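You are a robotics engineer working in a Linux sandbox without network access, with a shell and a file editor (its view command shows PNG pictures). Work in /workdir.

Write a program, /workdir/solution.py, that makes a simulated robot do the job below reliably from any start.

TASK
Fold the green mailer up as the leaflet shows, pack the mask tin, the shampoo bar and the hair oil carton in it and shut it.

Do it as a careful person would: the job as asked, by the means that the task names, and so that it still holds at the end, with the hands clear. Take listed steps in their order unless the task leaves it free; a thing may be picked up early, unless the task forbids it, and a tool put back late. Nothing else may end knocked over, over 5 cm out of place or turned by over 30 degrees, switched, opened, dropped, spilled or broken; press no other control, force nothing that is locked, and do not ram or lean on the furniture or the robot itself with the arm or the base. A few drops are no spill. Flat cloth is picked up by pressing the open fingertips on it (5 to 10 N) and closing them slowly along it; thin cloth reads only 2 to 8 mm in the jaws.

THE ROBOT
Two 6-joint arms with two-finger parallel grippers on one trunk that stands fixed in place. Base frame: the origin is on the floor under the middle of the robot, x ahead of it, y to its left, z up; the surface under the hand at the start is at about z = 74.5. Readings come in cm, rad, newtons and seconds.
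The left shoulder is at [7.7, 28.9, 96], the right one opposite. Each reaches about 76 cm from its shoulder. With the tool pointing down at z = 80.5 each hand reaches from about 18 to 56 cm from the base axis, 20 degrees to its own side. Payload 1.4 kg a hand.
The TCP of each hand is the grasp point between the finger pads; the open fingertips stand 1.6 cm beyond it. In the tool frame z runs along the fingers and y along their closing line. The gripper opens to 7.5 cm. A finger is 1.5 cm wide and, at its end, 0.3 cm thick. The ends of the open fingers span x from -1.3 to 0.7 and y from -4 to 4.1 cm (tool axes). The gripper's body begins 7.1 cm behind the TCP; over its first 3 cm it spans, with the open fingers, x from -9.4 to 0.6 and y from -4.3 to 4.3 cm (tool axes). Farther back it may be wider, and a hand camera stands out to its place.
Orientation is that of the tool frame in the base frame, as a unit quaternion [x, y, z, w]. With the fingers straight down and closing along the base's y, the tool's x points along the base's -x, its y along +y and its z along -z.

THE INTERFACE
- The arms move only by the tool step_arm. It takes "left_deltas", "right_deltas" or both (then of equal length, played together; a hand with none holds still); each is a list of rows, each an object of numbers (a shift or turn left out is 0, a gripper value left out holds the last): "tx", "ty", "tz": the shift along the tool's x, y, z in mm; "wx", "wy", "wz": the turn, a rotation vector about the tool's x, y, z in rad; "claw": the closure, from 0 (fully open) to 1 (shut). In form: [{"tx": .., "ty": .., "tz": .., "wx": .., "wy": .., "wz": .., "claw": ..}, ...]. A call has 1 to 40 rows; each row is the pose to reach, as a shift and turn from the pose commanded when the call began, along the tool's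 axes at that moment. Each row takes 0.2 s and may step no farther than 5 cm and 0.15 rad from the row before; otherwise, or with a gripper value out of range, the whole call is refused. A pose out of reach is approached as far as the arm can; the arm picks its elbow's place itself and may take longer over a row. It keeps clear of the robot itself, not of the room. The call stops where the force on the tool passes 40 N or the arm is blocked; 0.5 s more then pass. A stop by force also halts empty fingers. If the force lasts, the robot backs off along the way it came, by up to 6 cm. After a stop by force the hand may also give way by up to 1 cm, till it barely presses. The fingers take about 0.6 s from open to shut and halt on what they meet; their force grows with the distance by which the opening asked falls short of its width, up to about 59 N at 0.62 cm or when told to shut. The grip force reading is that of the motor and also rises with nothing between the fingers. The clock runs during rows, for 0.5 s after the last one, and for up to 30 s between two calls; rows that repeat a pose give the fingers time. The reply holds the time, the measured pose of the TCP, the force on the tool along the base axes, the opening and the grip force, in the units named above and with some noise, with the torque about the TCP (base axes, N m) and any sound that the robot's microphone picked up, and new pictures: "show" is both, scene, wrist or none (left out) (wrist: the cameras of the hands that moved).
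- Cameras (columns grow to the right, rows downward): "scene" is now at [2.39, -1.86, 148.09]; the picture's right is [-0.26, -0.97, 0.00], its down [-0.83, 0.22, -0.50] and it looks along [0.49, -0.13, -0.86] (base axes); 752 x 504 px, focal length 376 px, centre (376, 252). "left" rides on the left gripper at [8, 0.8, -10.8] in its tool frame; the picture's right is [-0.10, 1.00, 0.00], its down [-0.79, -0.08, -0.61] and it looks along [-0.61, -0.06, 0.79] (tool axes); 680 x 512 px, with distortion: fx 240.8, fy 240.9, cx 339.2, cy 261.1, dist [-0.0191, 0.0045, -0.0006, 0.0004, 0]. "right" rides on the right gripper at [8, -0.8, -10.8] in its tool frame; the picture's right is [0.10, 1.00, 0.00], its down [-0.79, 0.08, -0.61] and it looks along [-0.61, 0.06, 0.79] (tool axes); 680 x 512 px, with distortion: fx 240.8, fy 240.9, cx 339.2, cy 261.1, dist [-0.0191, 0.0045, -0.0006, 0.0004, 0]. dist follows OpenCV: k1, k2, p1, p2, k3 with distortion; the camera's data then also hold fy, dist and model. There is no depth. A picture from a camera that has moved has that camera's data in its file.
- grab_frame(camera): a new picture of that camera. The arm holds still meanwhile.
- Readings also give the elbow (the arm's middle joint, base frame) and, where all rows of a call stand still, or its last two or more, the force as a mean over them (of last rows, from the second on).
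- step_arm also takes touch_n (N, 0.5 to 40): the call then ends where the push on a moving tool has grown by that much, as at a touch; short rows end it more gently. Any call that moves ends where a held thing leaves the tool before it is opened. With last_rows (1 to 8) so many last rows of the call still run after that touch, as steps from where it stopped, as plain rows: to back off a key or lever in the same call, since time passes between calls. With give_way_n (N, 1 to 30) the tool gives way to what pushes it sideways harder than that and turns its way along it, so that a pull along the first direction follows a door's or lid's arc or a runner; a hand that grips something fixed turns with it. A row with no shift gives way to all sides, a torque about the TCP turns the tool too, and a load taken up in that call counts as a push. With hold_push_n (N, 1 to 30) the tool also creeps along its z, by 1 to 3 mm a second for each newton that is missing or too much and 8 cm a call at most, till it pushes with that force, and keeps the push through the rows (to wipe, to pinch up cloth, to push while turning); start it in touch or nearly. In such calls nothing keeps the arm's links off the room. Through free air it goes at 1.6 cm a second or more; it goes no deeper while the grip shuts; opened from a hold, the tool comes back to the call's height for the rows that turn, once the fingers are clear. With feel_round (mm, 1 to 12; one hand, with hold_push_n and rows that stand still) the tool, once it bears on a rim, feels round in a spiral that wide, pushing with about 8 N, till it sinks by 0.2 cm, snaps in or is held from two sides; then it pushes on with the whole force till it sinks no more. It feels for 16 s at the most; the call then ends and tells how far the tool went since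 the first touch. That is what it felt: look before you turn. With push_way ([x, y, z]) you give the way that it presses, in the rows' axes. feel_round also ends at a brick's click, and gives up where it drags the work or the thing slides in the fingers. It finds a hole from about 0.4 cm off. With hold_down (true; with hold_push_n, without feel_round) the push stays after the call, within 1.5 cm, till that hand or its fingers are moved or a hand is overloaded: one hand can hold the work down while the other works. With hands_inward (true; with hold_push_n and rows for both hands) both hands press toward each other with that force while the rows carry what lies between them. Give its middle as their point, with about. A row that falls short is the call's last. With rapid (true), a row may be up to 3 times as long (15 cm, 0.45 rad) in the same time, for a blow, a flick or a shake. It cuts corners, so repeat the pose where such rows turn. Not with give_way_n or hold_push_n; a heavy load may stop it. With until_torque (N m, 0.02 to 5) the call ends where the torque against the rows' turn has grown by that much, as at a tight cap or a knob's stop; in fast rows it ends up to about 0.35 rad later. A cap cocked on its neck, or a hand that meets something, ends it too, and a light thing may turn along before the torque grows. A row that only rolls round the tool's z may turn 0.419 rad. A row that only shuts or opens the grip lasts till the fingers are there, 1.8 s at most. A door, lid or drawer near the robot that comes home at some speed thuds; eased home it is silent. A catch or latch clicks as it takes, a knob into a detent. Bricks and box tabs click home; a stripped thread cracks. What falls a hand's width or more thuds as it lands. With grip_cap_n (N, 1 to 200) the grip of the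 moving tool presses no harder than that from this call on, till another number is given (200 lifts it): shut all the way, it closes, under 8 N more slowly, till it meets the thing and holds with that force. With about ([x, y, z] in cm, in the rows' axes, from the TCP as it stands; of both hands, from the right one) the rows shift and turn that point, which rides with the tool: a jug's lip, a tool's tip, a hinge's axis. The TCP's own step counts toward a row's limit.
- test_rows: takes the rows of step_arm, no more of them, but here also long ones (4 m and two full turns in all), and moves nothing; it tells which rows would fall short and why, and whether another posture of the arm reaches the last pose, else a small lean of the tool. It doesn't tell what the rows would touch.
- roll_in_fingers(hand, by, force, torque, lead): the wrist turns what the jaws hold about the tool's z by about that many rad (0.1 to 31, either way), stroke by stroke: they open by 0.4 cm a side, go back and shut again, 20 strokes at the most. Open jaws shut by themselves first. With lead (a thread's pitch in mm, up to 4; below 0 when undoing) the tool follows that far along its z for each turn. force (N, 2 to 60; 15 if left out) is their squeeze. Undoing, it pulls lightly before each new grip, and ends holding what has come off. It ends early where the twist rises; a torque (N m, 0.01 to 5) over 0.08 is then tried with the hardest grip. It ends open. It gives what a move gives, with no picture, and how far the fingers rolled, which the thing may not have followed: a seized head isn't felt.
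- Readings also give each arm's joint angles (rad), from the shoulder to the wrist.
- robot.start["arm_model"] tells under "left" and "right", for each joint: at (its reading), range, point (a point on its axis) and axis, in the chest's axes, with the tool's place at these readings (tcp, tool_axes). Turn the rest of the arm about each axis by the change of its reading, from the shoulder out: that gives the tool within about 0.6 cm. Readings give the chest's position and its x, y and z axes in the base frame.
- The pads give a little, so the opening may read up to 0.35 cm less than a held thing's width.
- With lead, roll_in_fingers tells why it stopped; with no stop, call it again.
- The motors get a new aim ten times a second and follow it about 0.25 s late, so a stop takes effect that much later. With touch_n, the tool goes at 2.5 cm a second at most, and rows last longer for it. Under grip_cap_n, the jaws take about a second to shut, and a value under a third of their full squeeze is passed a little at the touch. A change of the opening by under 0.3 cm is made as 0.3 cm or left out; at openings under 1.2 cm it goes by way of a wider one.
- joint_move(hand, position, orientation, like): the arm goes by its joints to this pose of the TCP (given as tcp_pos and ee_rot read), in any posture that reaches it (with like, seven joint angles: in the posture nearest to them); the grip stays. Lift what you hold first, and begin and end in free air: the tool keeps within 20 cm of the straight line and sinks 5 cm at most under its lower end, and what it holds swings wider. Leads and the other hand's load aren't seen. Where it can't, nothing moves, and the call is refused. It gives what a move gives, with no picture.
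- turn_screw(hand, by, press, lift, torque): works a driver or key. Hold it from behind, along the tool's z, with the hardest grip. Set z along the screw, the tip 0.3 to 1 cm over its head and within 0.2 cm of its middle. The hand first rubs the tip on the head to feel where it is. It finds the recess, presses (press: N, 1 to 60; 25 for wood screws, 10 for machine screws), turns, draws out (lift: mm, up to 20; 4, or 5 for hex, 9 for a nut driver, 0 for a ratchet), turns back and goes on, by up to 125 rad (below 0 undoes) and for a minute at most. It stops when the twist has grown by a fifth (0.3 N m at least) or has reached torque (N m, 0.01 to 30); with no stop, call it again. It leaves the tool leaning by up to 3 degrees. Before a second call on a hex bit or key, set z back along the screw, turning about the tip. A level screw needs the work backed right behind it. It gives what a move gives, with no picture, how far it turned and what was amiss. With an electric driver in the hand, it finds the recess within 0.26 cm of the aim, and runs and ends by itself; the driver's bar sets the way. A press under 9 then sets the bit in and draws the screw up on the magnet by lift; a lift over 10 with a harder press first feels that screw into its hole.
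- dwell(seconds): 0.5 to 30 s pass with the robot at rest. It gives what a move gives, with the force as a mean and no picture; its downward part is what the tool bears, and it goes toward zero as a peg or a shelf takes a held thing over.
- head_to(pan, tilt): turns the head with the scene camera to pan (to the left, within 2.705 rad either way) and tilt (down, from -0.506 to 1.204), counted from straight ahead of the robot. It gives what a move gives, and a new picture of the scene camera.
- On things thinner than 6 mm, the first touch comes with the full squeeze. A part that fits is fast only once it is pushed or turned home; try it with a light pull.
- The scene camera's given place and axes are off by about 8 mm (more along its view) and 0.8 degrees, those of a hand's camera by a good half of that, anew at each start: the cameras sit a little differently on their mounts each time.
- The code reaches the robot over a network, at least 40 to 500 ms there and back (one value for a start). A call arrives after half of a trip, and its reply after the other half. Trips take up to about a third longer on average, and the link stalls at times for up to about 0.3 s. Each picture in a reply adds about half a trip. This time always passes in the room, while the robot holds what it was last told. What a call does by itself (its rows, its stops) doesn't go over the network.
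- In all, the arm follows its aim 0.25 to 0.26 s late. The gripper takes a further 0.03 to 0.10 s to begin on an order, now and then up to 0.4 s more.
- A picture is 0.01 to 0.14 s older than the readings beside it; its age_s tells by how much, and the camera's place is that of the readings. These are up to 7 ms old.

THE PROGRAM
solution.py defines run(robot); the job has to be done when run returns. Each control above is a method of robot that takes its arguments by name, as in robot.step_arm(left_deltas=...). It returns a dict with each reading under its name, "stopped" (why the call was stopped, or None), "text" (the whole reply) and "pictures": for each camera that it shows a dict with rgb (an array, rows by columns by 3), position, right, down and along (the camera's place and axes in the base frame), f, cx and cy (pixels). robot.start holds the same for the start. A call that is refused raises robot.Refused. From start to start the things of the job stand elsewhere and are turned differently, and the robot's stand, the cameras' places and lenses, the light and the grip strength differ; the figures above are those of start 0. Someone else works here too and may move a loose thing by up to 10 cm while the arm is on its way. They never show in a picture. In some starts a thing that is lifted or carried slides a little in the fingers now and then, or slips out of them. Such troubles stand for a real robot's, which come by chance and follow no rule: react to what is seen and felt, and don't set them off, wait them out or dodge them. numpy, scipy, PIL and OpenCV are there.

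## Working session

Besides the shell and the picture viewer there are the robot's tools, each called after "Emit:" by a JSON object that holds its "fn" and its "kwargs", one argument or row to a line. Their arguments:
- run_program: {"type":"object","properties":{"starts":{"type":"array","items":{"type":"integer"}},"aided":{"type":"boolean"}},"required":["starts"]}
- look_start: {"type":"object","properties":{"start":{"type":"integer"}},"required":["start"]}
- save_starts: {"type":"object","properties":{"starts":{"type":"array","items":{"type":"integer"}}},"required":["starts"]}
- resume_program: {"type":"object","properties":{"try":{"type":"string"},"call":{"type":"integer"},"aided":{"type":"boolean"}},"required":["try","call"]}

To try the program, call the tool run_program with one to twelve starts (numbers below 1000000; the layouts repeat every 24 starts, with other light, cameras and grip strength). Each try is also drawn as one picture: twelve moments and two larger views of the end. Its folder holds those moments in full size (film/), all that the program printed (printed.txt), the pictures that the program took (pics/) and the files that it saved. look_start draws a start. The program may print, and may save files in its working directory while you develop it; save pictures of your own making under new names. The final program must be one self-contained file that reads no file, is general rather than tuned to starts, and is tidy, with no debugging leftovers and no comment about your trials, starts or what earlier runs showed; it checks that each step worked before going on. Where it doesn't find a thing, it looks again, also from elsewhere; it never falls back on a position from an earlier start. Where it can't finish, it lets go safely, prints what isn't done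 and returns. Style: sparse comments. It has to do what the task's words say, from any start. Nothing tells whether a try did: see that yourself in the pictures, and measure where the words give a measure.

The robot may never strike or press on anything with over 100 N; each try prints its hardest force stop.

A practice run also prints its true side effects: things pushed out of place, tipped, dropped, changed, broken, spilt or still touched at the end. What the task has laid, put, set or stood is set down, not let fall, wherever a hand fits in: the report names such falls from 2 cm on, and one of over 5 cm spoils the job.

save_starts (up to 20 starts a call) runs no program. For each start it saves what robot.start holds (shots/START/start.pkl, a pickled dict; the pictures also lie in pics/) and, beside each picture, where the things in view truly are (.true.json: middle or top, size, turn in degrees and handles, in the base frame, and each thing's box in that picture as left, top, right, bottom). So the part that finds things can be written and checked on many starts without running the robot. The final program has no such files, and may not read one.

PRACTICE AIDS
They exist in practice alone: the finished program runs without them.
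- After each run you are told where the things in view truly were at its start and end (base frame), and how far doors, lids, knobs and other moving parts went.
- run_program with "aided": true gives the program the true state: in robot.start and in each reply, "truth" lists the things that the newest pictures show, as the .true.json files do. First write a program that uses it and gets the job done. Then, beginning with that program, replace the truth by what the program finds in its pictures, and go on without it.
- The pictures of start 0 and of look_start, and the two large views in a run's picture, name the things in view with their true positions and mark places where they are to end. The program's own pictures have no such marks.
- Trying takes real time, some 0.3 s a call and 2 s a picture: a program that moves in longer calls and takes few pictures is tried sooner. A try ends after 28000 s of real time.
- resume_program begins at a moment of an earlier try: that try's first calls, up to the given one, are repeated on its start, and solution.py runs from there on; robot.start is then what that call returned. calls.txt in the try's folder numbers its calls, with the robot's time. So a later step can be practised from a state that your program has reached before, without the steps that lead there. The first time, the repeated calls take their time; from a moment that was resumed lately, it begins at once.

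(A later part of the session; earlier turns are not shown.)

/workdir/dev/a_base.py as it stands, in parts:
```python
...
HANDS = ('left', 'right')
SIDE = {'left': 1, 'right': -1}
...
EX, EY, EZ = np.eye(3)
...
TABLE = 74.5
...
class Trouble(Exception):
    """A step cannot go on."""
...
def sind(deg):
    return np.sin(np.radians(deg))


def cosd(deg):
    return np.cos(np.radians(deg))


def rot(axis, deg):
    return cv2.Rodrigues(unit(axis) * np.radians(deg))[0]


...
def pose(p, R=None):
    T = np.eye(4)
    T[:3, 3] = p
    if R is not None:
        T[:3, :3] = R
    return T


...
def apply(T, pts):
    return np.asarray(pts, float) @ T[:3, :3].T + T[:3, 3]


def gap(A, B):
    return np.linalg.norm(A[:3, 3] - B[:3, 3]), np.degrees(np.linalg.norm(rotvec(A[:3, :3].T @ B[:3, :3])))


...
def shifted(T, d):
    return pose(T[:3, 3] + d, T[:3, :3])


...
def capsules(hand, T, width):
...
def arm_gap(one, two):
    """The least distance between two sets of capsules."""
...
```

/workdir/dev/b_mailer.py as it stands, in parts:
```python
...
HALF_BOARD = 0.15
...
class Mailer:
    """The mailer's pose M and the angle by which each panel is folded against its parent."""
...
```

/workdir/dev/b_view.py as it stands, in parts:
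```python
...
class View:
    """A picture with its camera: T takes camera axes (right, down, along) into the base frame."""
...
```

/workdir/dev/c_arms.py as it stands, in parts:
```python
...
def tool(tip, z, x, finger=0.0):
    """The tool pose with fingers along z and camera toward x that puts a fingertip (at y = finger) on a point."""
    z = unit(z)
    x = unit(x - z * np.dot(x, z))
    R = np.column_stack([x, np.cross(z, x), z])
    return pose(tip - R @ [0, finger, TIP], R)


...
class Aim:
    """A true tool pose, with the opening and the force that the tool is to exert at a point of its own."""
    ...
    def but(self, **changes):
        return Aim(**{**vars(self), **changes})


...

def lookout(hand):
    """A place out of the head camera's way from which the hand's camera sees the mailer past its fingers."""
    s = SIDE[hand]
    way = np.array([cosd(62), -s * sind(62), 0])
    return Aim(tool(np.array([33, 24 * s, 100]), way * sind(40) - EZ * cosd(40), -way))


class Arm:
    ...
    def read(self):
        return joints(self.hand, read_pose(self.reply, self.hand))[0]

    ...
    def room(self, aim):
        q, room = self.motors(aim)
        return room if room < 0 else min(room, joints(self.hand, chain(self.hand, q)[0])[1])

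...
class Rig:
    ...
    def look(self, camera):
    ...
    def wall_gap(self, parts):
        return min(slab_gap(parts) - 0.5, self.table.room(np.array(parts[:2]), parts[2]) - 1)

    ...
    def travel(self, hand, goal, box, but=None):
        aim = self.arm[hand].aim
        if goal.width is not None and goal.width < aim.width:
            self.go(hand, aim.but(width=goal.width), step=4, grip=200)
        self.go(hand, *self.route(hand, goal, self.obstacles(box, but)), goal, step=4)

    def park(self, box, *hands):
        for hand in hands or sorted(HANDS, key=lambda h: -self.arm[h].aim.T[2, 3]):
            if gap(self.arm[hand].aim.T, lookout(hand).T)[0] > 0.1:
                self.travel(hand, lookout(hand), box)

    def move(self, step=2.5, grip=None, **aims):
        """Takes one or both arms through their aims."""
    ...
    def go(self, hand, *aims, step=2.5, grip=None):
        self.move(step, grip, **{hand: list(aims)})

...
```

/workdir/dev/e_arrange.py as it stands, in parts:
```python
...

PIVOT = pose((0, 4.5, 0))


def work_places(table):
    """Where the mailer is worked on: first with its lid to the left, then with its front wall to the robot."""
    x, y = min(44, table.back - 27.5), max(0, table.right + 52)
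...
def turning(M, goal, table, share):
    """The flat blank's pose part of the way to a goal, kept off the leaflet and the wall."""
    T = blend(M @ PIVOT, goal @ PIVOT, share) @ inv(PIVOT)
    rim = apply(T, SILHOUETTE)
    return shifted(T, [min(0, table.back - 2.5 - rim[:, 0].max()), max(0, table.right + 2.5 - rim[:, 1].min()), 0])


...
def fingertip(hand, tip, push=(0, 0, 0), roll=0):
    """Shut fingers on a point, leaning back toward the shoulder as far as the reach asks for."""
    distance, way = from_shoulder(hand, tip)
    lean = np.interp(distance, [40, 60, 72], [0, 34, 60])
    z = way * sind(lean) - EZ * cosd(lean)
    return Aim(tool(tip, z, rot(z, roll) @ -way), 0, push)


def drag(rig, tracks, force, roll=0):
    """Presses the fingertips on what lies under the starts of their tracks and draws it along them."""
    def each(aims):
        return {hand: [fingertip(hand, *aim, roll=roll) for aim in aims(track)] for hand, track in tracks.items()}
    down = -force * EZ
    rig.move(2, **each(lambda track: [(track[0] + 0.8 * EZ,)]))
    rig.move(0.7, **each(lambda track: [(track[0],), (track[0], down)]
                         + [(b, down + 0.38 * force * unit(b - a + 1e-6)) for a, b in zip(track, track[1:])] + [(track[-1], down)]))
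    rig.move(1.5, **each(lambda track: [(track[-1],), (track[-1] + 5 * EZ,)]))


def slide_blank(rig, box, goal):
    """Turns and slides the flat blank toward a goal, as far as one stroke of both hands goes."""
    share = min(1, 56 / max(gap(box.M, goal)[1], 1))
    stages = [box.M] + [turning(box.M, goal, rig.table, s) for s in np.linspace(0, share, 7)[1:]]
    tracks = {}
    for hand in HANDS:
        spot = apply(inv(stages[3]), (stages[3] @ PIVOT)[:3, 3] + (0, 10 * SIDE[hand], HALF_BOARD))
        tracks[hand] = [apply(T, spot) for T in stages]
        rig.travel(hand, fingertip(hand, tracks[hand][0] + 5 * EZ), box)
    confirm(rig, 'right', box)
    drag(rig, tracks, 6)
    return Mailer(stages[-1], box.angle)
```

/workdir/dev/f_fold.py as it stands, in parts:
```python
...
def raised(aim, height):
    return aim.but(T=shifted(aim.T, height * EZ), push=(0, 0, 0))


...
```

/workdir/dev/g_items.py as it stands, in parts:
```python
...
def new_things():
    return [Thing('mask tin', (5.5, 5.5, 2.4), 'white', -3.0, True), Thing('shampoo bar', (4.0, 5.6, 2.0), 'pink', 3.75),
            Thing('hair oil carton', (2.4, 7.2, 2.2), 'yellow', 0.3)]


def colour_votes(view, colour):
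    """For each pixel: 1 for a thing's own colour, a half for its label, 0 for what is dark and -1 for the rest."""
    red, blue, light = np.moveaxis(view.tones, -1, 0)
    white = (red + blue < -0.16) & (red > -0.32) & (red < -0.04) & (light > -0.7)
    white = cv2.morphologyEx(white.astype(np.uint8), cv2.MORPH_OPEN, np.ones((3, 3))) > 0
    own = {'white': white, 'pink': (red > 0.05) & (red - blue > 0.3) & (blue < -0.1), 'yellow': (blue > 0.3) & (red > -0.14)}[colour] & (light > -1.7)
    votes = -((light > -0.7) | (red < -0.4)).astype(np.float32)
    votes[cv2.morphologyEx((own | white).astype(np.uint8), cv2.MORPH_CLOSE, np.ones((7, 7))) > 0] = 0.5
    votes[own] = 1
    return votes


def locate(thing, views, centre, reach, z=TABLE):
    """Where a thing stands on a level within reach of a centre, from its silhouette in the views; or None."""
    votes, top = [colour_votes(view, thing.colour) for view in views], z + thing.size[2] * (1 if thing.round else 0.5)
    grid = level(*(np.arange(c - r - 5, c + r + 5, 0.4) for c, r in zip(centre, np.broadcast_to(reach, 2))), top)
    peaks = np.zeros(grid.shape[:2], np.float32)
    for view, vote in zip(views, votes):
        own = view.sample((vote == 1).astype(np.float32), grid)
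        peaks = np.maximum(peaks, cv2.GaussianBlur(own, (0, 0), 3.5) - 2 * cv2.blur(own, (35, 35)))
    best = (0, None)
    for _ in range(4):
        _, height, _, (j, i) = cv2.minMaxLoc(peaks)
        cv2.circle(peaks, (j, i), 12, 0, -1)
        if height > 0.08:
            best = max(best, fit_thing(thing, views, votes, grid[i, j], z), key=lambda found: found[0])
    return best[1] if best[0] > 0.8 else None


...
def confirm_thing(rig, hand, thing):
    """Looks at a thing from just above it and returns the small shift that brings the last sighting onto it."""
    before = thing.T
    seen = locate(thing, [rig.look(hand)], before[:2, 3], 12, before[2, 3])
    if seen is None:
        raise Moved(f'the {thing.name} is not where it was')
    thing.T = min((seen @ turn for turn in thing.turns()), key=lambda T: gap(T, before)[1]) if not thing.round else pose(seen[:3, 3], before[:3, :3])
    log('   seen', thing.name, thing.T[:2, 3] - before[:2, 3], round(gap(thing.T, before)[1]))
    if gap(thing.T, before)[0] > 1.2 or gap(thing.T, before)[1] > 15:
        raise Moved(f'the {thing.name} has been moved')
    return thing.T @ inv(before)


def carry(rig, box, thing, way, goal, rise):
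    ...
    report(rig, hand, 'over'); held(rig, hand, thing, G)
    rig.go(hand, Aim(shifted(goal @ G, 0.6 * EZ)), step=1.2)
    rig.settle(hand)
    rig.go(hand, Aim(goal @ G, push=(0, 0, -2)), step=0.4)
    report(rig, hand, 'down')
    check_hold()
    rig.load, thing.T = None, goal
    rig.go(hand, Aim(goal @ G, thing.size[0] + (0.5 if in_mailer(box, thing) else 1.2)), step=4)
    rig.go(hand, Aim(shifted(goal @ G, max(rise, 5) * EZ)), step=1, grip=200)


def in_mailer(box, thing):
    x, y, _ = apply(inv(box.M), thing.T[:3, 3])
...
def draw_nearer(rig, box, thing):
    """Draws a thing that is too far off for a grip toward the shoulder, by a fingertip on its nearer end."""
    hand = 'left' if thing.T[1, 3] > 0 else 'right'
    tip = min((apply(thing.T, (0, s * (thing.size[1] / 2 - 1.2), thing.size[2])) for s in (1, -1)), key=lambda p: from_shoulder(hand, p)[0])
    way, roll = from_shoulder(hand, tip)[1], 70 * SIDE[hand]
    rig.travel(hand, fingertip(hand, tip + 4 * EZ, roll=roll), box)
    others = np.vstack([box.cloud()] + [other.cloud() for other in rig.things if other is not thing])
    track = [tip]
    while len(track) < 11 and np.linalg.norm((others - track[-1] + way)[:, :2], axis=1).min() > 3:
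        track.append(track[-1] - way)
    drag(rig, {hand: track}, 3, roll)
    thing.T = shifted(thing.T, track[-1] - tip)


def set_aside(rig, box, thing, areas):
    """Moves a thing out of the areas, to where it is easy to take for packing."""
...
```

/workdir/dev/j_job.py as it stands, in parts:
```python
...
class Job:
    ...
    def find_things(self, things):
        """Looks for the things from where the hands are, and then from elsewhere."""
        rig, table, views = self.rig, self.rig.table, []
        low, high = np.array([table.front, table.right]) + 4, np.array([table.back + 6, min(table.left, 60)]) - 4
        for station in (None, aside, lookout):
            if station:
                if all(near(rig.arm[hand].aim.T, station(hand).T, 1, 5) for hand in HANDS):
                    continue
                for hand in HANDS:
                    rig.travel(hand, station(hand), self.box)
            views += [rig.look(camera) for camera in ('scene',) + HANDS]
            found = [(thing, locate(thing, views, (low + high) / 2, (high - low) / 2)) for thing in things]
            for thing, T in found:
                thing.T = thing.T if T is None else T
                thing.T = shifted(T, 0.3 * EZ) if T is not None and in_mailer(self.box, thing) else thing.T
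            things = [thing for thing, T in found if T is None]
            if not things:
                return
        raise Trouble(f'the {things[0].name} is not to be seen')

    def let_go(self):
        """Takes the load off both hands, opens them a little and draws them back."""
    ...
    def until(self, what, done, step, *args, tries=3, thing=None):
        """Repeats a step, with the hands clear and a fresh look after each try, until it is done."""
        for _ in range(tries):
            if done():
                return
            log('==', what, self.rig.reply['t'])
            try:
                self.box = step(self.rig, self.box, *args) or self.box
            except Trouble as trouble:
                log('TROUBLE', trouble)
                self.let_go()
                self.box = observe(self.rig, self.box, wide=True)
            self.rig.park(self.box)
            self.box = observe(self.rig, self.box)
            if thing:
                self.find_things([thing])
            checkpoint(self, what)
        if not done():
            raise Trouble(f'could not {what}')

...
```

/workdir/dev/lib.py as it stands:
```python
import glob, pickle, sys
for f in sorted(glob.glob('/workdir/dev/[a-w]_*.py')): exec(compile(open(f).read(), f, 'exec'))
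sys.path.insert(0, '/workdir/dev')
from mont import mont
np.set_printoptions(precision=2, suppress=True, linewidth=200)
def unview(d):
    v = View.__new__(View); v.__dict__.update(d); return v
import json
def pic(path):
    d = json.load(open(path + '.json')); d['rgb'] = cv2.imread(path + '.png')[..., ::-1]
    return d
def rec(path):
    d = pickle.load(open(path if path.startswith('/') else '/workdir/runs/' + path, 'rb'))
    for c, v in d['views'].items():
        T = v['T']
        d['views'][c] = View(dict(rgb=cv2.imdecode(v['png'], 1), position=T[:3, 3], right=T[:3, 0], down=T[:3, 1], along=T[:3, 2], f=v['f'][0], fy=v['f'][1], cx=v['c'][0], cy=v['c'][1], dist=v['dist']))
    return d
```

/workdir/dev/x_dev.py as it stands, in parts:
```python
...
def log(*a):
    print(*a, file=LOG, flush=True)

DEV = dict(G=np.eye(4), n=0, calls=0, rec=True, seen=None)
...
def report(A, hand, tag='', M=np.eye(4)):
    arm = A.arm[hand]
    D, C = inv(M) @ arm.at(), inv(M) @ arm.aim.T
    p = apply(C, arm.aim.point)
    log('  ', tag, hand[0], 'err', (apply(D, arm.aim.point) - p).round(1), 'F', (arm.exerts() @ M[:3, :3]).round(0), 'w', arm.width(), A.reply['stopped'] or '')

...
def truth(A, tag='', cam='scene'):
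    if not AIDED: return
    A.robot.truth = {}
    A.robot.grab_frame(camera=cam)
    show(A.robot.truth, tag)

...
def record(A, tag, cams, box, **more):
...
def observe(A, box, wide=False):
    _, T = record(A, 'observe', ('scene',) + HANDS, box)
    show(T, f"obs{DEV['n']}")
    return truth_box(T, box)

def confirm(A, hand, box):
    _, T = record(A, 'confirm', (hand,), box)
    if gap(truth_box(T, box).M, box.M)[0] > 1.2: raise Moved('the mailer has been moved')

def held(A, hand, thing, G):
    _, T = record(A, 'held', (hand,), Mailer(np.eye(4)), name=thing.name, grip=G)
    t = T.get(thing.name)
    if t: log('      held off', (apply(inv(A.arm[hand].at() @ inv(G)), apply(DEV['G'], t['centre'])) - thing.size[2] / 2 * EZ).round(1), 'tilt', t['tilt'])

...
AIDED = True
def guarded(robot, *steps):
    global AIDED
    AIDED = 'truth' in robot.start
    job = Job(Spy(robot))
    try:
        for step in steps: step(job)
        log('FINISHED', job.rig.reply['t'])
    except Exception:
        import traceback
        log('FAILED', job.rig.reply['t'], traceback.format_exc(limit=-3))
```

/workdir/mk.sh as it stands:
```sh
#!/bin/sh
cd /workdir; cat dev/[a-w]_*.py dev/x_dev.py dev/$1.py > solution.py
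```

View /workdir/tmp/m.png

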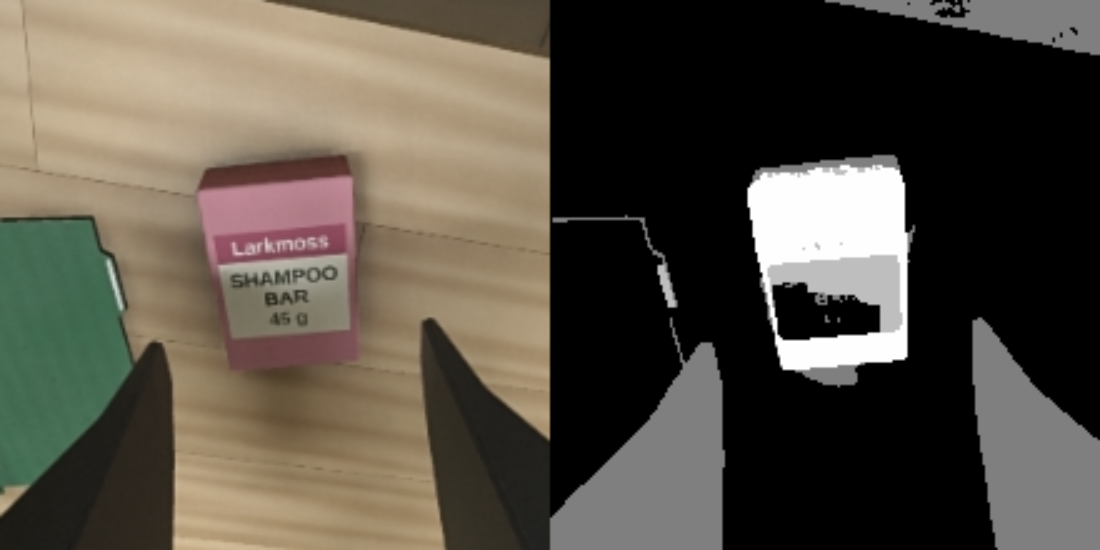

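```bash
cd /workdir && python3 - <<'E'
import re
def sub(path, old, new):
    s = open(path).read(); assert s.count(old) == 1, (path, old, s.count(old)); open(path, 'w').write(s.replace(old, new))
s = open('dev/g_items.py').read()
a, b = s.index('def colour_votes'), s.index('def locate')
s = s[:a] + '''def hulls(mask):
    filled = np.zeros(mask.shape, np.uint8)
    joined = cv2.morphologyEx(mask.astype(np.uint8), cv2.MORPH_CLOSE, np.ones((5, 5)))
    for contour in cv2.findContours(joined, cv2.RETR_EXTERNAL, cv2.CHAIN_APPROX_SIMPLE)[0]:
        if len(contour) > 3 and max(cv2.boundingRect(contour)[2:]) < 200:
            cv2.fillConvexPoly(filled, cv2.convexHull(contour), 1)
    return filled > 0


def colour_votes(view, colour):
    """For each pixel: 1 for a thing's own colour, a half for its label, 0 for what is dark and -1 for the rest."""
    red, blue, light = np.moveaxis(view.tones, -1, 0)
    white = (red + blue + 0.2 * np.minimum(light, 0) < -0.17) & (red > -0.32) & (red < -0.03) & (light > -0.7)
    white = cv2.morphologyEx(white.astype(np.uint8), cv2.MORPH_OPEN, np.ones((3, 3))) > 0
    own = {'pink': (red > 0.05) & (red - blue > 0.3) & (blue < -0.1) & (light > -1.7), 'yellow': (blue > 0.3) & (red > -0.14) & (light > -1.7)}
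    own['white'] = white & ~hulls(own['pink']) & ~hulls(own['yellow'] & (light > -0.5))
    votes = -((light > -0.7) | (red < -0.4)).astype(np.float32)
    votes[hulls(own[colour]) | (cv2.morphologyEx((own[colour] | white).astype(np.uint8), cv2.MORPH_CLOSE, np.ones((7, 7))) > 0)] = 0.5
    votes[own[colour]] = 1
    return votes


''' + s[b:]
open('dev/g_items.py', 'w').write(s)
sub('dev/g_items.py', '''    seen = locate(thing, [rig.look(hand)], before[:2, 3], 12, before[2, 3])
''', '''    seen = locate(thing, [close_look(rig, hand, thing)], before[:2, 3], 12, before[2, 3])
''')
sub('dev/g_items.py', '''    rig.go(hand, Aim(shifted(goal @ G, max(rise, 5) * EZ)), step=1, grip=200)
''', '''    rig.go(hand, Aim(shifted(goal @ G, max(rise, 5) * EZ)), step=1, grip=200)
    rig.go(hand, arm.aim.but(width=7.5))
    confirm_thing(rig, hand, thing)
''')
sub('dev/g_items.py', '''    thing.T = shifted(thing.T, track[-1] - tip)
''', '''    thing.T = shifted(thing.T, track[-1] - tip)
    rig.go(hand, rig.arm[hand].aim.but(width=7.5))
    confirm_thing(rig, hand, thing)
''')
sub('dev/c_arms.py', '''def lookout(hand):''', '''def overhead(hand):
    return Aim(tool(np.array([49, 35 * SIDE[hand], 96]), EX * sind(20) - EZ * cosd(20), -EX), 7.5)


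def lookout(hand):''')
sub('dev/j_job.py', "for station in (None, aside, lookout):", "for station in (None, overhead, aside, lookout):")
sub('dev/j_job.py', '''            try:
                self.box = step(self.rig, self.box, *args) or self.box
            except Trouble as trouble:
                log('TROUBLE', trouble)
                self.let_go()
                self.box = observe(self.rig, self.box, wide=True)
            self.rig.park(self.box)
            self.box = observe(self.rig, self.box)
            if thing:
                self.find_things([thing])
''', '''            try:
                self.box = step(self.rig, self.box, *args) or self.box
            except Trouble as trouble:
                log('TROUBLE', trouble)
                self.let_go()
                self.box = observe(self.rig, self.box, wide=True)
                if thing:
                    self.find_things([thing])
            self.rig.park(self.box)
            self.box = observe(self.rig, self.box)
''')
s = open('dev/e_arrange.py').read()
a = s.index('def slide_blank')
s = s[:a] + '''def slide_blank(rig, box, goal):
    """Turns and slides the flat blank toward a goal by two far-apart flaps, as far as one stroke of both hands goes."""
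    turn = gap(box.M, goal)[1]
    stages = [box.M] + [turning(box.M, goal, rig.table, s) for s in np.linspace(0, min(1, 64 / max(turn, 1)), 9)[1:]]
    best = (1, 0)
    for pair, sign, order in product(FLAP_PAIRS, (1, -1), (1, -1)):
        spots = dict(zip(HANDS, (np.array(pair) * [sign, 1, 1])[::order]))
        margins = []
        for T in stages:
            tips = {hand: apply(T, spot) for hand, spot in spots.items()}
            aims = {hand: fingertip(hand, tip) for hand, tip in tips.items()}
            parts = [capsules(hand, aim.T, 0) for hand, aim in aims.items()]
            margin = min(arm_gap(*parts) - 4, *(rig.wall_gap(p) - 2 for p in parts), *(tip[0] - rig.table.front - 3 for tip in tips.values()),
                         *(30 * rig.arm[hand].room(raised(aim, h)) - 3 for hand, aim in aims.items() for h in (0, 5)))
            if margin < 0:
                break
            margins.append(margin)
        best = max(best, (len(margins), min(margins + [3]) + np.linalg.norm(np.subtract(*pair)) / 5, spots), key=lambda option: option[:2])
    if best[0] < 2:
        raise Trouble('the hands cannot reach the blank')
    stages = stages[:best[0]]
    tracks = {hand: [apply(T, spot) for T in stages] for hand, spot in best[2].items()}
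    log('   slide', best)
    for hand in HANDS:
        rig.travel(hand, fingertip(hand, tracks[hand][0] + 5 * EZ), box)
    confirm(rig, 'right', box)
    drag(rig, tracks, 6)
    return Mailer(stages[-1], box.angle)
'''
s = s.replace('''PIVOT = pose((0, 4.5, 0))
''', '''PIVOT = pose((0, 4.5, 0))
FLAP_PAIRS = [[(x, y, HALF_BOARD) for x, y in pair] for pair in (
    [(19.5, 0), (-19.5, 0)], [(11, 18), (-12, -8.8)], [(12, 8.8), (-12, -8.8)], [(13, 0), (-13, 0)],
    [(0, 25.5), (0, -8.8)], [(11, 18), (12, -8.8)], [(11, 18), (-19.5, 0)], [(11, 18), (-11, 18)])]
''')
s = s.replace('''    rig.move(1.5, **each(lambda track: [(track[-1],), (track[-1] + 5 * EZ,)]))''', '''    for hand in tracks: report(rig, hand, 'dragged')
    rig.move(1.5, **each(lambda track: [(track[-1],), (track[-1] + 5 * EZ,)]))''')
open('dev/e_arrange.py', 'w').write(s)
sub('dev/x_dev.py', '''def held(A,''', '''def close_look(A, hand, thing):
    views, T = record(A, 'thing', (hand,), Mailer(np.eye(4)), name=thing.name)
    return views[hand]

def held(A,''')
E
cat > tmp/t4.py <<'E'
exec(open('/workdir/dev/lib.py').read())
for f in sorted(glob.glob('/workdir/runs/057_start*/rec_001.pkl')):
    d = rec(f); out = []
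    for th in new_things():
        T = locate(th, list(d['views'].values()), np.array([52, 0]), np.array([28, 50]))
        t = d['truth'].get(th.name)
        out.append('none' if T is None else (T[:2, 3] - apply(d['G'], t['centre'])[:2]).round(1) if t else 'no truth')
    print(f[-25:], out)
v = View(pic('/workdir/runs/058_start19/pics/085_left'))
print(locate(new_things()[1], [v], np.array([35, 27]), 12))
E
python3 tmp/t4.py; ./mk.sh e1; export OMP_NUM_THREADS=1 OPENBLAS_NUM_THREADS=1; sed -i 's/^truth = held = report = confirm/truth = held = report = confirm/; s/in (.TROUBLE., .aside.)/in ("TROUBLE", "   slide")/' dry; (./dry s 3 15 20 > tmp/dry_a.txt 2>&1 &); ./dry s 9 19 16 | cut -c1-170; sleep 10; cut -c1-170 tmp/dry_a.txt
```

```text
        slide (9, np.float64(10.8), {'left': array([-19.5 ,   0.  ,   0.15]), 'right': array([19.5 ,  0.  ,  0.15])})
        slide (9, np.float64(10.083078426785914), {'left': array([-11.  ,  18.  ,   0.15]), 'right': array([19.5 ,  0.  ,  0.15])})
        slide (9, np.float64(10.083078426785914), {'left': array([-11.  ,  18.  ,   0.15]), 'right': array([19.5 ,  0.  ,  0.15])})
9 dry ok 155 s 65 calls 24 cpu
        slide (9, np.float64(10.083078426785914), {'left': array([-11.  ,  18.  ,   0.15]), 'right': array([19.5 ,  0.  ,  0.15])})
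        slide (9, np.float64(9.86), {'left': array([ 0.  , 25.5 ,  0.15]), 'right': array([ 0.  , -8.8 ,  0.15])})
19 dry ok 70 s 31 calls 9 cpu
        slide (9, np.float64(10.083078426785914), {'left': array([-11.  ,  18.  ,   0.15]), 'right': array([19.5 ,  0.  ,  0.15])})
16 dry ok 70 s 36 calls 7 cpu
        slide (9, np.float64(10.083078426785914), {'left': array([-11.  ,  18.  ,   0.15]), 'right': array([19.5 ,  0.  ,  0.15])})
        slide (9, np.float64(10.083078426785914), {'left': array([-11.  ,  18.  ,   0.15]), 'right': array([19.5 ,  0.  ,  0.15])})
3 dry ok 116 s 57 calls 18 cpu
        slide (9, np.float64(9.48017218674736), {'left': array([ 0.  , 25.5 ,  0.15]), 'right': array([ 0.  , -8.8 ,  0.15])})
15 dry ok 81 s 37 calls 9 cpu
        slide (9, np.float64(10.063257039071988), {'left': array([-12.  ,  -8.8 ,   0.15]), 'right': array([11.  , 18.  ,  0.15])})
        slide (9, np.float64(10.8), {'left': array([-19.5 ,   0.  ,   0.15]), 'right': array([19.5 ,  0.  ,  0.15])})
        slide (9, np.float64(10.083078426785914), {'left': array([-11.  ,  18.  ,   0.15]), 'right': array([19.5 ,  0.  ,  0.15])})
20 dry ok 120 s 53 calls 15 cpuTraceback (most recent call last):
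  File "/workdir/tmp/t4.py", line 7, in <module>
    out.append('none' if T is None else (T[:2, 3] - apply(d['G'], t['centre'])[:2]).round(1) if t else 'no truth')
                                                          ~^^^^^
KeyError: 'G'
```

```bash
cd /workdir && sed -i "s/apply(d\['G'\], t\['centre'\])/apply(d.get('G', np.eye(4)), t['centre'])/" tmp/t4.py && python3 tmp/t4.py; cat >> dev/x_dev.py <<'E'

_locate = locate
def locate(thing, views, centre, reach, z=TABLE):
    T = _locate(thing, views, centre, reach, z)
    t = DEV_ROBOT[0].truth.get(thing.name) if AIDED and DEV_ROBOT else None
    if t:
        c = apply(DEV['G'], t['centre'])
        true = pose((*c[:2], z), DEV['G'][:3, :3] @ rot(EZ, t['yaw']))
        if (T is None and len(views) == 1) or (T is not None and gap(T, true)[0] > 1.5):
            log('VISION FAIL', thing.name, 'rec', DEV['n'], len(views), None if T is None else T[:2, 3], c)
            return true
    return T
DEV_ROBOT = []
E
sed -i 's/    job = Job(Spy(robot))/    job = Job(Spy(robot)); DEV_ROBOT.append(job.rig.robot)/' dev/x_dev.py; ./mk.sh e1
```

```text
ns/057_start0/rec_001.pkl [array([-2. , -2.1]), array([ 2.2, -2.1]), array([ 2.6, -3.6])]
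ns/057_start1/rec_001.pkl [array([ 0.3, -0.2]), array([ 0.2, -0. ]), array([ 0.4, -0.1])]
s/057_start15/rec_001.pkl [array([-0.4, -0.7]), array([ 0.8, -0.6]), array([ 0.9, -1. ])]
s/057_start16/rec_001.pkl [array([-1. , -0.3]), array([ 0.1, -0.4]), array([ 0.2, -0.8])]
s/057_start19/rec_001.pkl [array([-0.1, -0.4]), array([ 0.3, -0.1]), array([ 0.4, -0.5])]
s/057_start20/rec_001.pkl ['none', array([-0.5, -0.3]), array([-0.5, -0. ])]
ns/057_start7/rec_001.pkl [array([-2.2, -0.8]), array([-0.8, -1.2]), array([-0.8, -0.3])]
ns/057_start9/rec_001.pkl [array([-1.1, -0.4]), array([-1.2, -0. ]), array([-1.3, -0. ])]
[[ 0.24  0.97  0.   35.8 ]
 [-0.97  0.24  0.   25.9 ]
 [ 0.    0.    1.   74.5 ]
 [ 0.    0.    0.    1.  ]]
```

Emit:
{"fn": "run_program", "kwargs": {
  "starts": [1,3,9,19],
  "aided": true
}}

```text
start 1: the program ran to its end; ended at 1136 s after 566 calls; force stops 0; side effects: none; picture: runs/059_start1/film.png
truly, at the start (base frame, cm): green mailer middle [46.8, 2.9, 74.6], turned 42.0 degrees; mask tin middle [46.9, -21.1, 75.7], turned 101.0 degrees; green mailer inside top [46.5, 3.2, 74.8], turned 42.0 degrees; shampoo bar middle [33.3, 39.8, 75.5], turned -21.0 degrees; hair oil carton middle [54.7, 26.0, 75.6], turned -73.0 degrees; green mailer tuck flap middle [29.4, 21.9, 74.6], turned to -0.0 degrees (shut 90.0, open 0.0); green mailer lid middle [35.0, 15.8, 74.6], turned to -0.0 degrees (shut 90.0, open 0.0); green mailer right lid wing middle [43.1, 23.3, 74.6], turned to 0.0 degrees (shut 90.0, open 0.0); green mailer left lid wing middle [26.8, 8.4, 74.6], turned to 0.0 degrees (shut 90.0, open 0.0); green mailer back wall middle [40.8, 9.4, 74.6], turned to -0.0 degrees (shut 90.0, open 0.0); green mailer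 right back ear middle [49.8, 17.4, 74.6], turned to 0.0 degrees (shut 90.0, open 0.0); green mailer left back ear middle [32.1, 1.2, 74.6], turned to 0.0 degrees (shut 90.0, open 0.0); green mailer left inner wall middle [32.1, -10.5, 74.6], turned to 0.0 degrees (shut 90.0, open 0.0); green mailer right outer wall middle [56.4, 11.7, 74.6], turned to -0.0 degrees (shut 90.0, open 0.0); green mailer left front ear middle [43.8, -11.6, 74.6], turned to -0.0 degrees (shut 90.0, open 0.0); green mailer right wall top middle [58.9, 14.0, 74.6], turned to 0.0 degrees (shut 90.0, open 0.0)
truly, at the end (base frame, cm): green mailer left wall top middle [42.8, 12.2, 80.9], turned to 91.4 degrees (shut 90.0, open 0.0); green mailer left outer wall middle [42.8, 12.5, 77.8], turned to 89.6 degrees (shut 90.0, open 0.0); green mailer left lid wing middle [42.9, 11.4, 78.4], turned to 90.0 degrees (shut 90.0, open 0.0); green mailer left inner wall middle [42.8, 11.8, 77.8], turned to 88.0 degrees (shut 90.0, open 0.0); green mailer right wall top middle [44.0, -6.8, 81.0], turned to 86.9 degrees (shut 90.0, open 0.0); green mailer right outer wall middle [44.1, -7.1, 77.8], turned to 89.6 degrees (shut 90.0, open 0.0); green mailer right lid wing middle [44.1, -6.0, 78.4], turned to 89.1 degrees (shut 90.0, open 0.0); green mailer lid middle [43.5, 2.7, 80.7], turned to 91.3 degrees (shut 90.0, open 0.0); green mailer right inner wall middle [44.0, -6.4, 77.9], turned to 92.4 degrees (shut 90.0, open 0.0); green mailer front wall middle [37.7, 2.3, 77.8], turned to 89.3 degrees (shut 90.0, open 0.0); green mailer back wall middle [49.0, 3.1, 77.8], turned to 91.1 degrees (shut 90.0, open 0.0)
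truly, parts that move: green mailer tuck flap turns from 90 (shut) to 0 (open) degrees: -0 at the start, -0 to 131.3 on the way, 88.3 at the end; green mailer lid turns from 90 (shut) to 0 (open) degrees: -0 at the start, -8.1 to 91.3 on the way, 91.3 at the end; green mailer right lid wing turns from 90 (shut) to 0 (open) degrees: 0 at the start, 0 to 153.5 on the way, 89.1 at the end; green mailer left lid wing turns from 90 (shut) to 0 (open) degrees: 0 at the start, 0 to 151.9 on the way, 90 at the end; green mailer back wall turns from 90 (shut) to 0 (open) degrees: -0 at the start, -0.4 to 135.8 on the way, 91.1 at the end; green mailer right back ear turns from 90 (shut) to 0 (open) degrees: 0 at the start, -2.5 to 148.8 on the way, 89.5 at the end; green mailer left back ear turns from 90 (shut) to 0 (open) degrees: 0 at the start, -2.5 to 145.6 on the way, 89.5 at the end; green mailer left inner wall turns from 90 (shut) to 0 (open) degrees: 0 at the start, 0 to 107.9 on the way, 88 at the end

start 3: the program ran to its end; ended at 1340 s after 601 calls; force stops 0; side effects: none; picture: runs/059_start3/film.png
truly, at the start (base frame, cm): green mailer middle [42.5, 5.7, 74.6], turned -83.0 degrees; mask tin middle [48.1, -30.6, 75.7], turned 18.0 degrees; green mailer inside top [42.9, 5.7, 74.8], turned -83.0 degrees; shampoo bar middle [56.0, 26.2, 75.5], turned -172.0 degrees; hair oil carton middle [40.7, 35.6, 75.6], turned 131.0 degrees; green mailer left inner wall middle [40.0, 25.4, 74.6], turned to 0.0 degrees (shut 90.0, open 0.0); green mailer left wall top middle [40.5, 22.0, 74.6], turned to 0.0 degrees (shut 90.0, open 0.0); green mailer left outer wall middle [40.9, 18.6, 74.6], turned to -0.0 degrees (shut 90.0, open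 0.0); green mailer left front ear middle [32.4, 16.5, 74.6], turned to -0.0 degrees (shut 90.0, open 0.0); green mailer left back ear middle [49.6, 18.7, 74.6], turned to 0.0 degrees (shut 90.0, open 0.0); green mailer right front ear middle [35.4, -7.3, 74.6], turned to -0.0 degrees (shut 90.0, open 0.0); green mailer front wall middle [33.8, 4.6, 74.6], turned to 0.0 degrees (shut 90.0, open 0.0); green mailer right outer wall middle [44.2, -7.2, 74.6], turned to -0.0 degrees (shut 90.0, open 0.0); green mailer right wall top middle [44.6, -10.7, 74.6], turned to 0.0 degrees (shut 90.0, open 0.0); green mailer left lid wing middle [58.5, 18.8, 74.6], turned to 0.0 degrees (shut 90.0, open 0.0); green mailer right inner wall middle [45.0, -14.1, 74.6], turned to 0.0 degrees (shut 90.0, open 0.0)
truly, at the end (base frame, cm): green mailer left wall top middle [43.8, 10.0, 81.0], turned to 90.2 degrees (shut 90.0, open 0.0); green mailer right wall top middle [44.3, -9.0, 81.0], turned to 89.2 degrees (shut 90.0, open 0.0); green mailer left outer wall middle [43.8, 10.3, 77.8], turned to 89.6 degrees (shut 90.0, open 0.0); green mailer right outer wall middle [44.3, -9.4, 77.8], turned to 89.6 degrees (shut 90.0, open 0.0); green mailer left lid wing middle [43.9, 9.2, 78.4], turned to 89.9 degrees (shut 90.0, open 0.0); green mailer left inner wall middle [43.8, 9.6, 77.9], turned to 89.2 degrees (shut 90.0, open 0.0); green mailer right lid wing middle [44.3, -8.2, 78.4], turned to 89.6 degrees (shut 90.0, open 0.0); green mailer right inner wall middle [44.3, -8.7, 77.9], turned to 90.2 degrees (shut 90.0, open 0.0); green mailer lid middle [44.1, 0.5, 80.7], turned to 91.3 degrees (shut 90.0, open 0.0); green mailer front wall middle [38.3, 0.3, 77.8], turned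 to 89.2 degrees (shut 90.0, open 0.0)
truly, parts that move: green mailer left inner wall turns from 90 (shut) to 0 (open) degrees: 0 at the start, 0 to 104.5 on the way, 89.2 at the end; green mailer left wall top turns from 90 (shut) to 0 (open) degrees: 0 at the start, 0 to 98.1 on the way, 90.2 at the end; green mailer left outer wall turns from 90 (shut) to 0 (open) degrees: -0 at the start, -0 to 90.4 on the way, 89.6 at the end; green mailer left front ear turns from 90 (shut) to 0 (open) degrees: -0 at the start, -0 to 159.7 on the way, 89.5 at the end; green mailer left back ear turns from 90 (shut) to 0 (open) degrees: 0 at the start, -3.6 to 144.4 on the way, 89.5 at the end; green mailer right front ear turns from 90 (shut) to 0 (open) degrees: -0 at the start, -0 to 157.4 on the way, 89.5 at the end; green mailer front wall turns from 90 (shut) to 0 (open) degrees: 0 at the start, 0 to 104.1 on the way, 89.2 at the end; green mailer right outer wall turns from 90 (shut) to 0 (open) degrees: -0 at the start, -0 to 90.4 on the way, 89.6 at the end

start 9: the program ran to its end; ended at 1332 s after 618 calls; force stops 0; side effects: none; picture: runs/059_start9/film.png
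truly, at the start (base frame, cm): green mailer middle [48.8, -10.5, 74.6], turned -141.0 degrees; mask tin middle [33.9, -40.1, 75.7], turned 163.0 degrees; green mailer inside top [49.1, -10.8, 74.8], turned -141.0 degrees; shampoo bar middle [43.7, 17.5, 75.5], turned 42.0 degrees; hair oil carton middle [48.0, 28.3, 75.6], turned 104.0 degrees; green mailer right inner wall middle [33.4, -23.1, 74.6], turned to 0.0 degrees (shut 90.0, open 0.0); green mailer right wall top middle [36.1, -20.9, 74.6], turned to 0.0 degrees (shut 90.0, open 0.0); green mailer right front ear middle [34.1, -11.4, 74.6], turned to -0.0 degrees (shut 90.0, open 0.0); green mailer right outer wall middle [38.8, -18.7, 74.6], turned to -0.0 degrees (shut 90.0, open 0.0); green mailer front wall middle [43.3, -3.7, 74.6], turned to 0.0 degrees (shut 90.0, open 0.0); green mailer left front ear middle [52.6, 3.8, 74.6], turned to -0.0 degrees (shut 90.0, open 0.0); green mailer right back ear middle [45.0, -24.8, 74.6], turned to 0.0 degrees (shut 90.0, open 0.0); green mailer back wall middle [54.4, -17.3, 74.6], turned to -0.0 degrees (shut 90.0, open 0.0); green mailer right lid wing middle [51.4, -31.0, 74.6], turned to 0.0 degrees (shut 90.0, open 0.0); green mailer left outer wall middle [58.9, -2.3, 74.6], turned to -0.0 degrees (shut 90.0, open 0.0); green mailer left wall top middle [61.6, -0.1, 74.6], turned to 0.0 degrees (shut 90.0, open 0.0)
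truly, at the end (base frame, cm): green mailer left wall top middle [44.2, 10.3, 81.0], turned to 90.2 degrees (shut 90.0, open 0.0); green mailer right wall top middle [44.5, -8.8, 81.0], turned to 87.9 degrees (shut 90.0, open 0.0); green mailer left outer wall middle [44.2, 10.6, 77.8], turned to 89.6 degrees (shut 90.0, open 0.0); green mailer left lid wing middle [44.3, 9.5, 78.4], turned to 89.0 degrees (shut 90.0, open 0.0); green mailer left inner wall middle [44.2, 9.9, 77.8], turned to 89.1 degrees (shut 90.0, open 0.0); green mailer right outer wall middle [44.5, -9.1, 77.8], turned to 89.6 degrees (shut 90.0, open 0.0); green mailer right lid wing middle [44.6, -8.0, 78.4], turned to 89.1 degrees (shut 90.0, open 0.0); green mailer right inner wall middle [44.5, -8.4, 77.9], turned to 91.5 degrees (shut 90.0, open 0.0); green mailer lid middle [44.4, 0.7, 80.7], turned to 91.2 degrees (shut 90.0, open 0.0); green mailer front wall middle [38.7, 0.6, 77.8], turned to 89.2 degrees (shut 90.0, open 0.0); green mailer back wall middle [50.0, 0.8, 77.8], turned to 91.2 degrees (shut 90.0, open 0.0)
truly, parts that move: green mailer right inner wall turns from 90 (shut) to 0 (open) degrees: 0 at the start, 0 to 107.9 on the way, 91.5 at the end; green mailer right wall top turns from 90 (shut) to 0 (open) degrees: 0 at the start, -0.3 to 98.1 on the way, 87.9 at the end; green mailer right front ear turns from 90 (shut) to 0 (open) degrees: -0 at the start, -0 to 159 on the way, 89.5 at the end; green mailer right outer wall turns from 90 (shut) to 0 (open) degrees: -0 at the start, -0 to 90.4 on the way, 89.6 at the end; green mailer front wall turns from 90 (shut) to 0 (open) degrees: 0 at the start, 0 to 102.9 on the way, 89.2 at the end; green mailer left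 front ear turns from 90 (shut) to 0 (open) degrees: -0 at the start, -0 to 157.9 on the way, 89.5 at the end; green mailer right back ear turns from 90 (shut) to 0 (open) degrees: 0 at the start, -2.3 to 148.3 on the way, 89.5 at the end; green mailer back wall turns from 90 (shut) to 0 (open) degrees: -0 at the start, -0.2 to 135.7 on the way, 91.2 at the end

start 19: the program ran to its end; ended at 357 s after 247 calls; force stops 0; side effects: none; picture: runs/059_start19/film.png
truly, at the start (base frame, cm): green mailer middle [46.1, -0.7, 74.6], turned -76.0 degrees; mask tin middle [65.2, -27.9, 75.7], turned 84.0 degrees; green mailer inside top [46.5, -0.6, 74.8], turned -76.0 degrees; shampoo bar middle [36.1, 26.1, 75.5], turned 105.0 degrees; hair oil carton middle [75.9, 14.9, 75.6], turned 178.0 degrees; green mailer left inner wall middle [41.5, 18.6, 74.6], turned to 0.0 degrees (shut 90.0, open 0.0); green mailer left wall top middle [42.3, 15.3, 74.6], turned to 0.0 degrees (shut 90.0, open 0.0); green mailer right front ear middle [40.5, -14.4, 74.6], turned to -0.0 degrees (shut 90.0, open 0.0); green mailer left front ear middle [34.9, 8.9, 74.6], turned to -0.0 degrees (shut 90.0, open 0.0); green mailer left outer wall middle [43.1, 11.9, 74.6], turned to -0.0 degrees (shut 90.0, open 0.0); green mailer front wall middle [37.6, -2.8, 74.6], turned to 0.0 degrees (shut 90.0, open 0.0); green mailer left back ear middle [51.8, 13.0, 74.6], turned to 0.0 degrees (shut 90.0, open 0.0); green mailer right outer wall middle [49.2, -13.4, 74.6], turned to -0.0 degrees (shut 90.0, open 0.0); green mailer right wall top middle [50.0, -16.7, 74.6], turned to 0.0 degrees (shut 90.0, open 0.0); green mailer right inner wall middle [50.8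, -20.1, 74.6], turned to 0.0 degrees (shut 90.0, open 0.0); green mailer right back ear middle [57.4, -10.3, 74.6], turned to 0.0 degrees (shut 90.0, open 0.0)
truly, at the end (base frame, cm): green mailer middle [45.9, -9.1, 74.7], turned -4.0 degrees; mask tin middle [65.2, -27.9, 75.7], turned 84.0 degrees; green mailer inside top [45.9, -8.7, 74.8], turned -4.0 degrees; shampoo bar middle [50.5, 41.5, 75.5], turned 106.0 degrees; hair oil carton middle [75.9, 14.9, 75.6], turned 178.0 degrees; green mailer left front ear middle [33.3, -17.0, 74.7], turned to 0.0 degrees (shut 90.0, open 0.0); green mailer front wall middle [45.3, -17.9, 74.6], turned to 0.0 degrees (shut 90.0, open 0.0); green mailer left lid wing middle [36.1, 9.0, 74.7], turned to 0.0 degrees (shut 90.0, open 0.0); green mailer tuck flap middle [47.6, 16.5, 74.6], turned to -0.0 degrees (shut 90.0, open 0.0); green mailer left outer wall middle [32.9, -8.3, 74.7], turned to 0.0 degrees (shut 90.0, open 0.0); green mailer left wall top middle [29.4, -8.0, 74.7], turned to 0.0 degrees (shut 90.0, open 0.0); green mailer lid middle [47.1, 8.3, 74.7], turned to -0.0 degrees (shut 90.0, open 0.0); green mailer left inner wall middle [26.0, -7.8, 74.7], turned to 0.0 degrees (shut 90.0, open 0.0); green mailer left back ear middle [34.5, 0.3, 74.7], turned to 0.0 degrees (shut 90.0, open 0.0); green mailer right front ear middle [57.3, -18.6, 74.7], turned to 0.1 degrees (shut 90.0, open 0.0); green mailer back wall middle [46.5, -0.4, 74.7], turned to -0.0 degrees (shut 90.0, open 0.0)
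truly, parts that move: green mailer left inner wall turns from 90 (shut) to 0 (open) degrees: 0 at the start, 0 to 0 on the way, 0 at the end; green mailer left wall top turns from 90 (shut) to 0 (open) degrees: 0 at the start, 0 to 0 on the way, 0 at the end; green mailer right front ear turns from 90 (shut) to 0 (open) degrees: -0 at the start, -0 to 0.1 on the way, 0.1 at the end; green mailer left front ear turns from 90 (shut) to 0 (open) degrees: -0 at the start, -0 to -0 on the way, 0 at the end; green mailer left outer wall turns from 90 (shut) to 0 (open) degrees: -0 at the start, -0 to -0 on the way, 0 at the end; green mailer front wall turns from 90 (shut) to 0 (open) degrees: 0 at the start, 0 to 0 on the way, 0 at the end; green mailer left back ear turns from 90 (shut) to 0 (open) degrees: 0 at the start, 0 to 0.1 on the way, 0 at the end; green mailer right outer wall turns from 90 (shut) to 0 (open) degrees: -0 at the start, -0 to -0 on the way, 0 at the end
```

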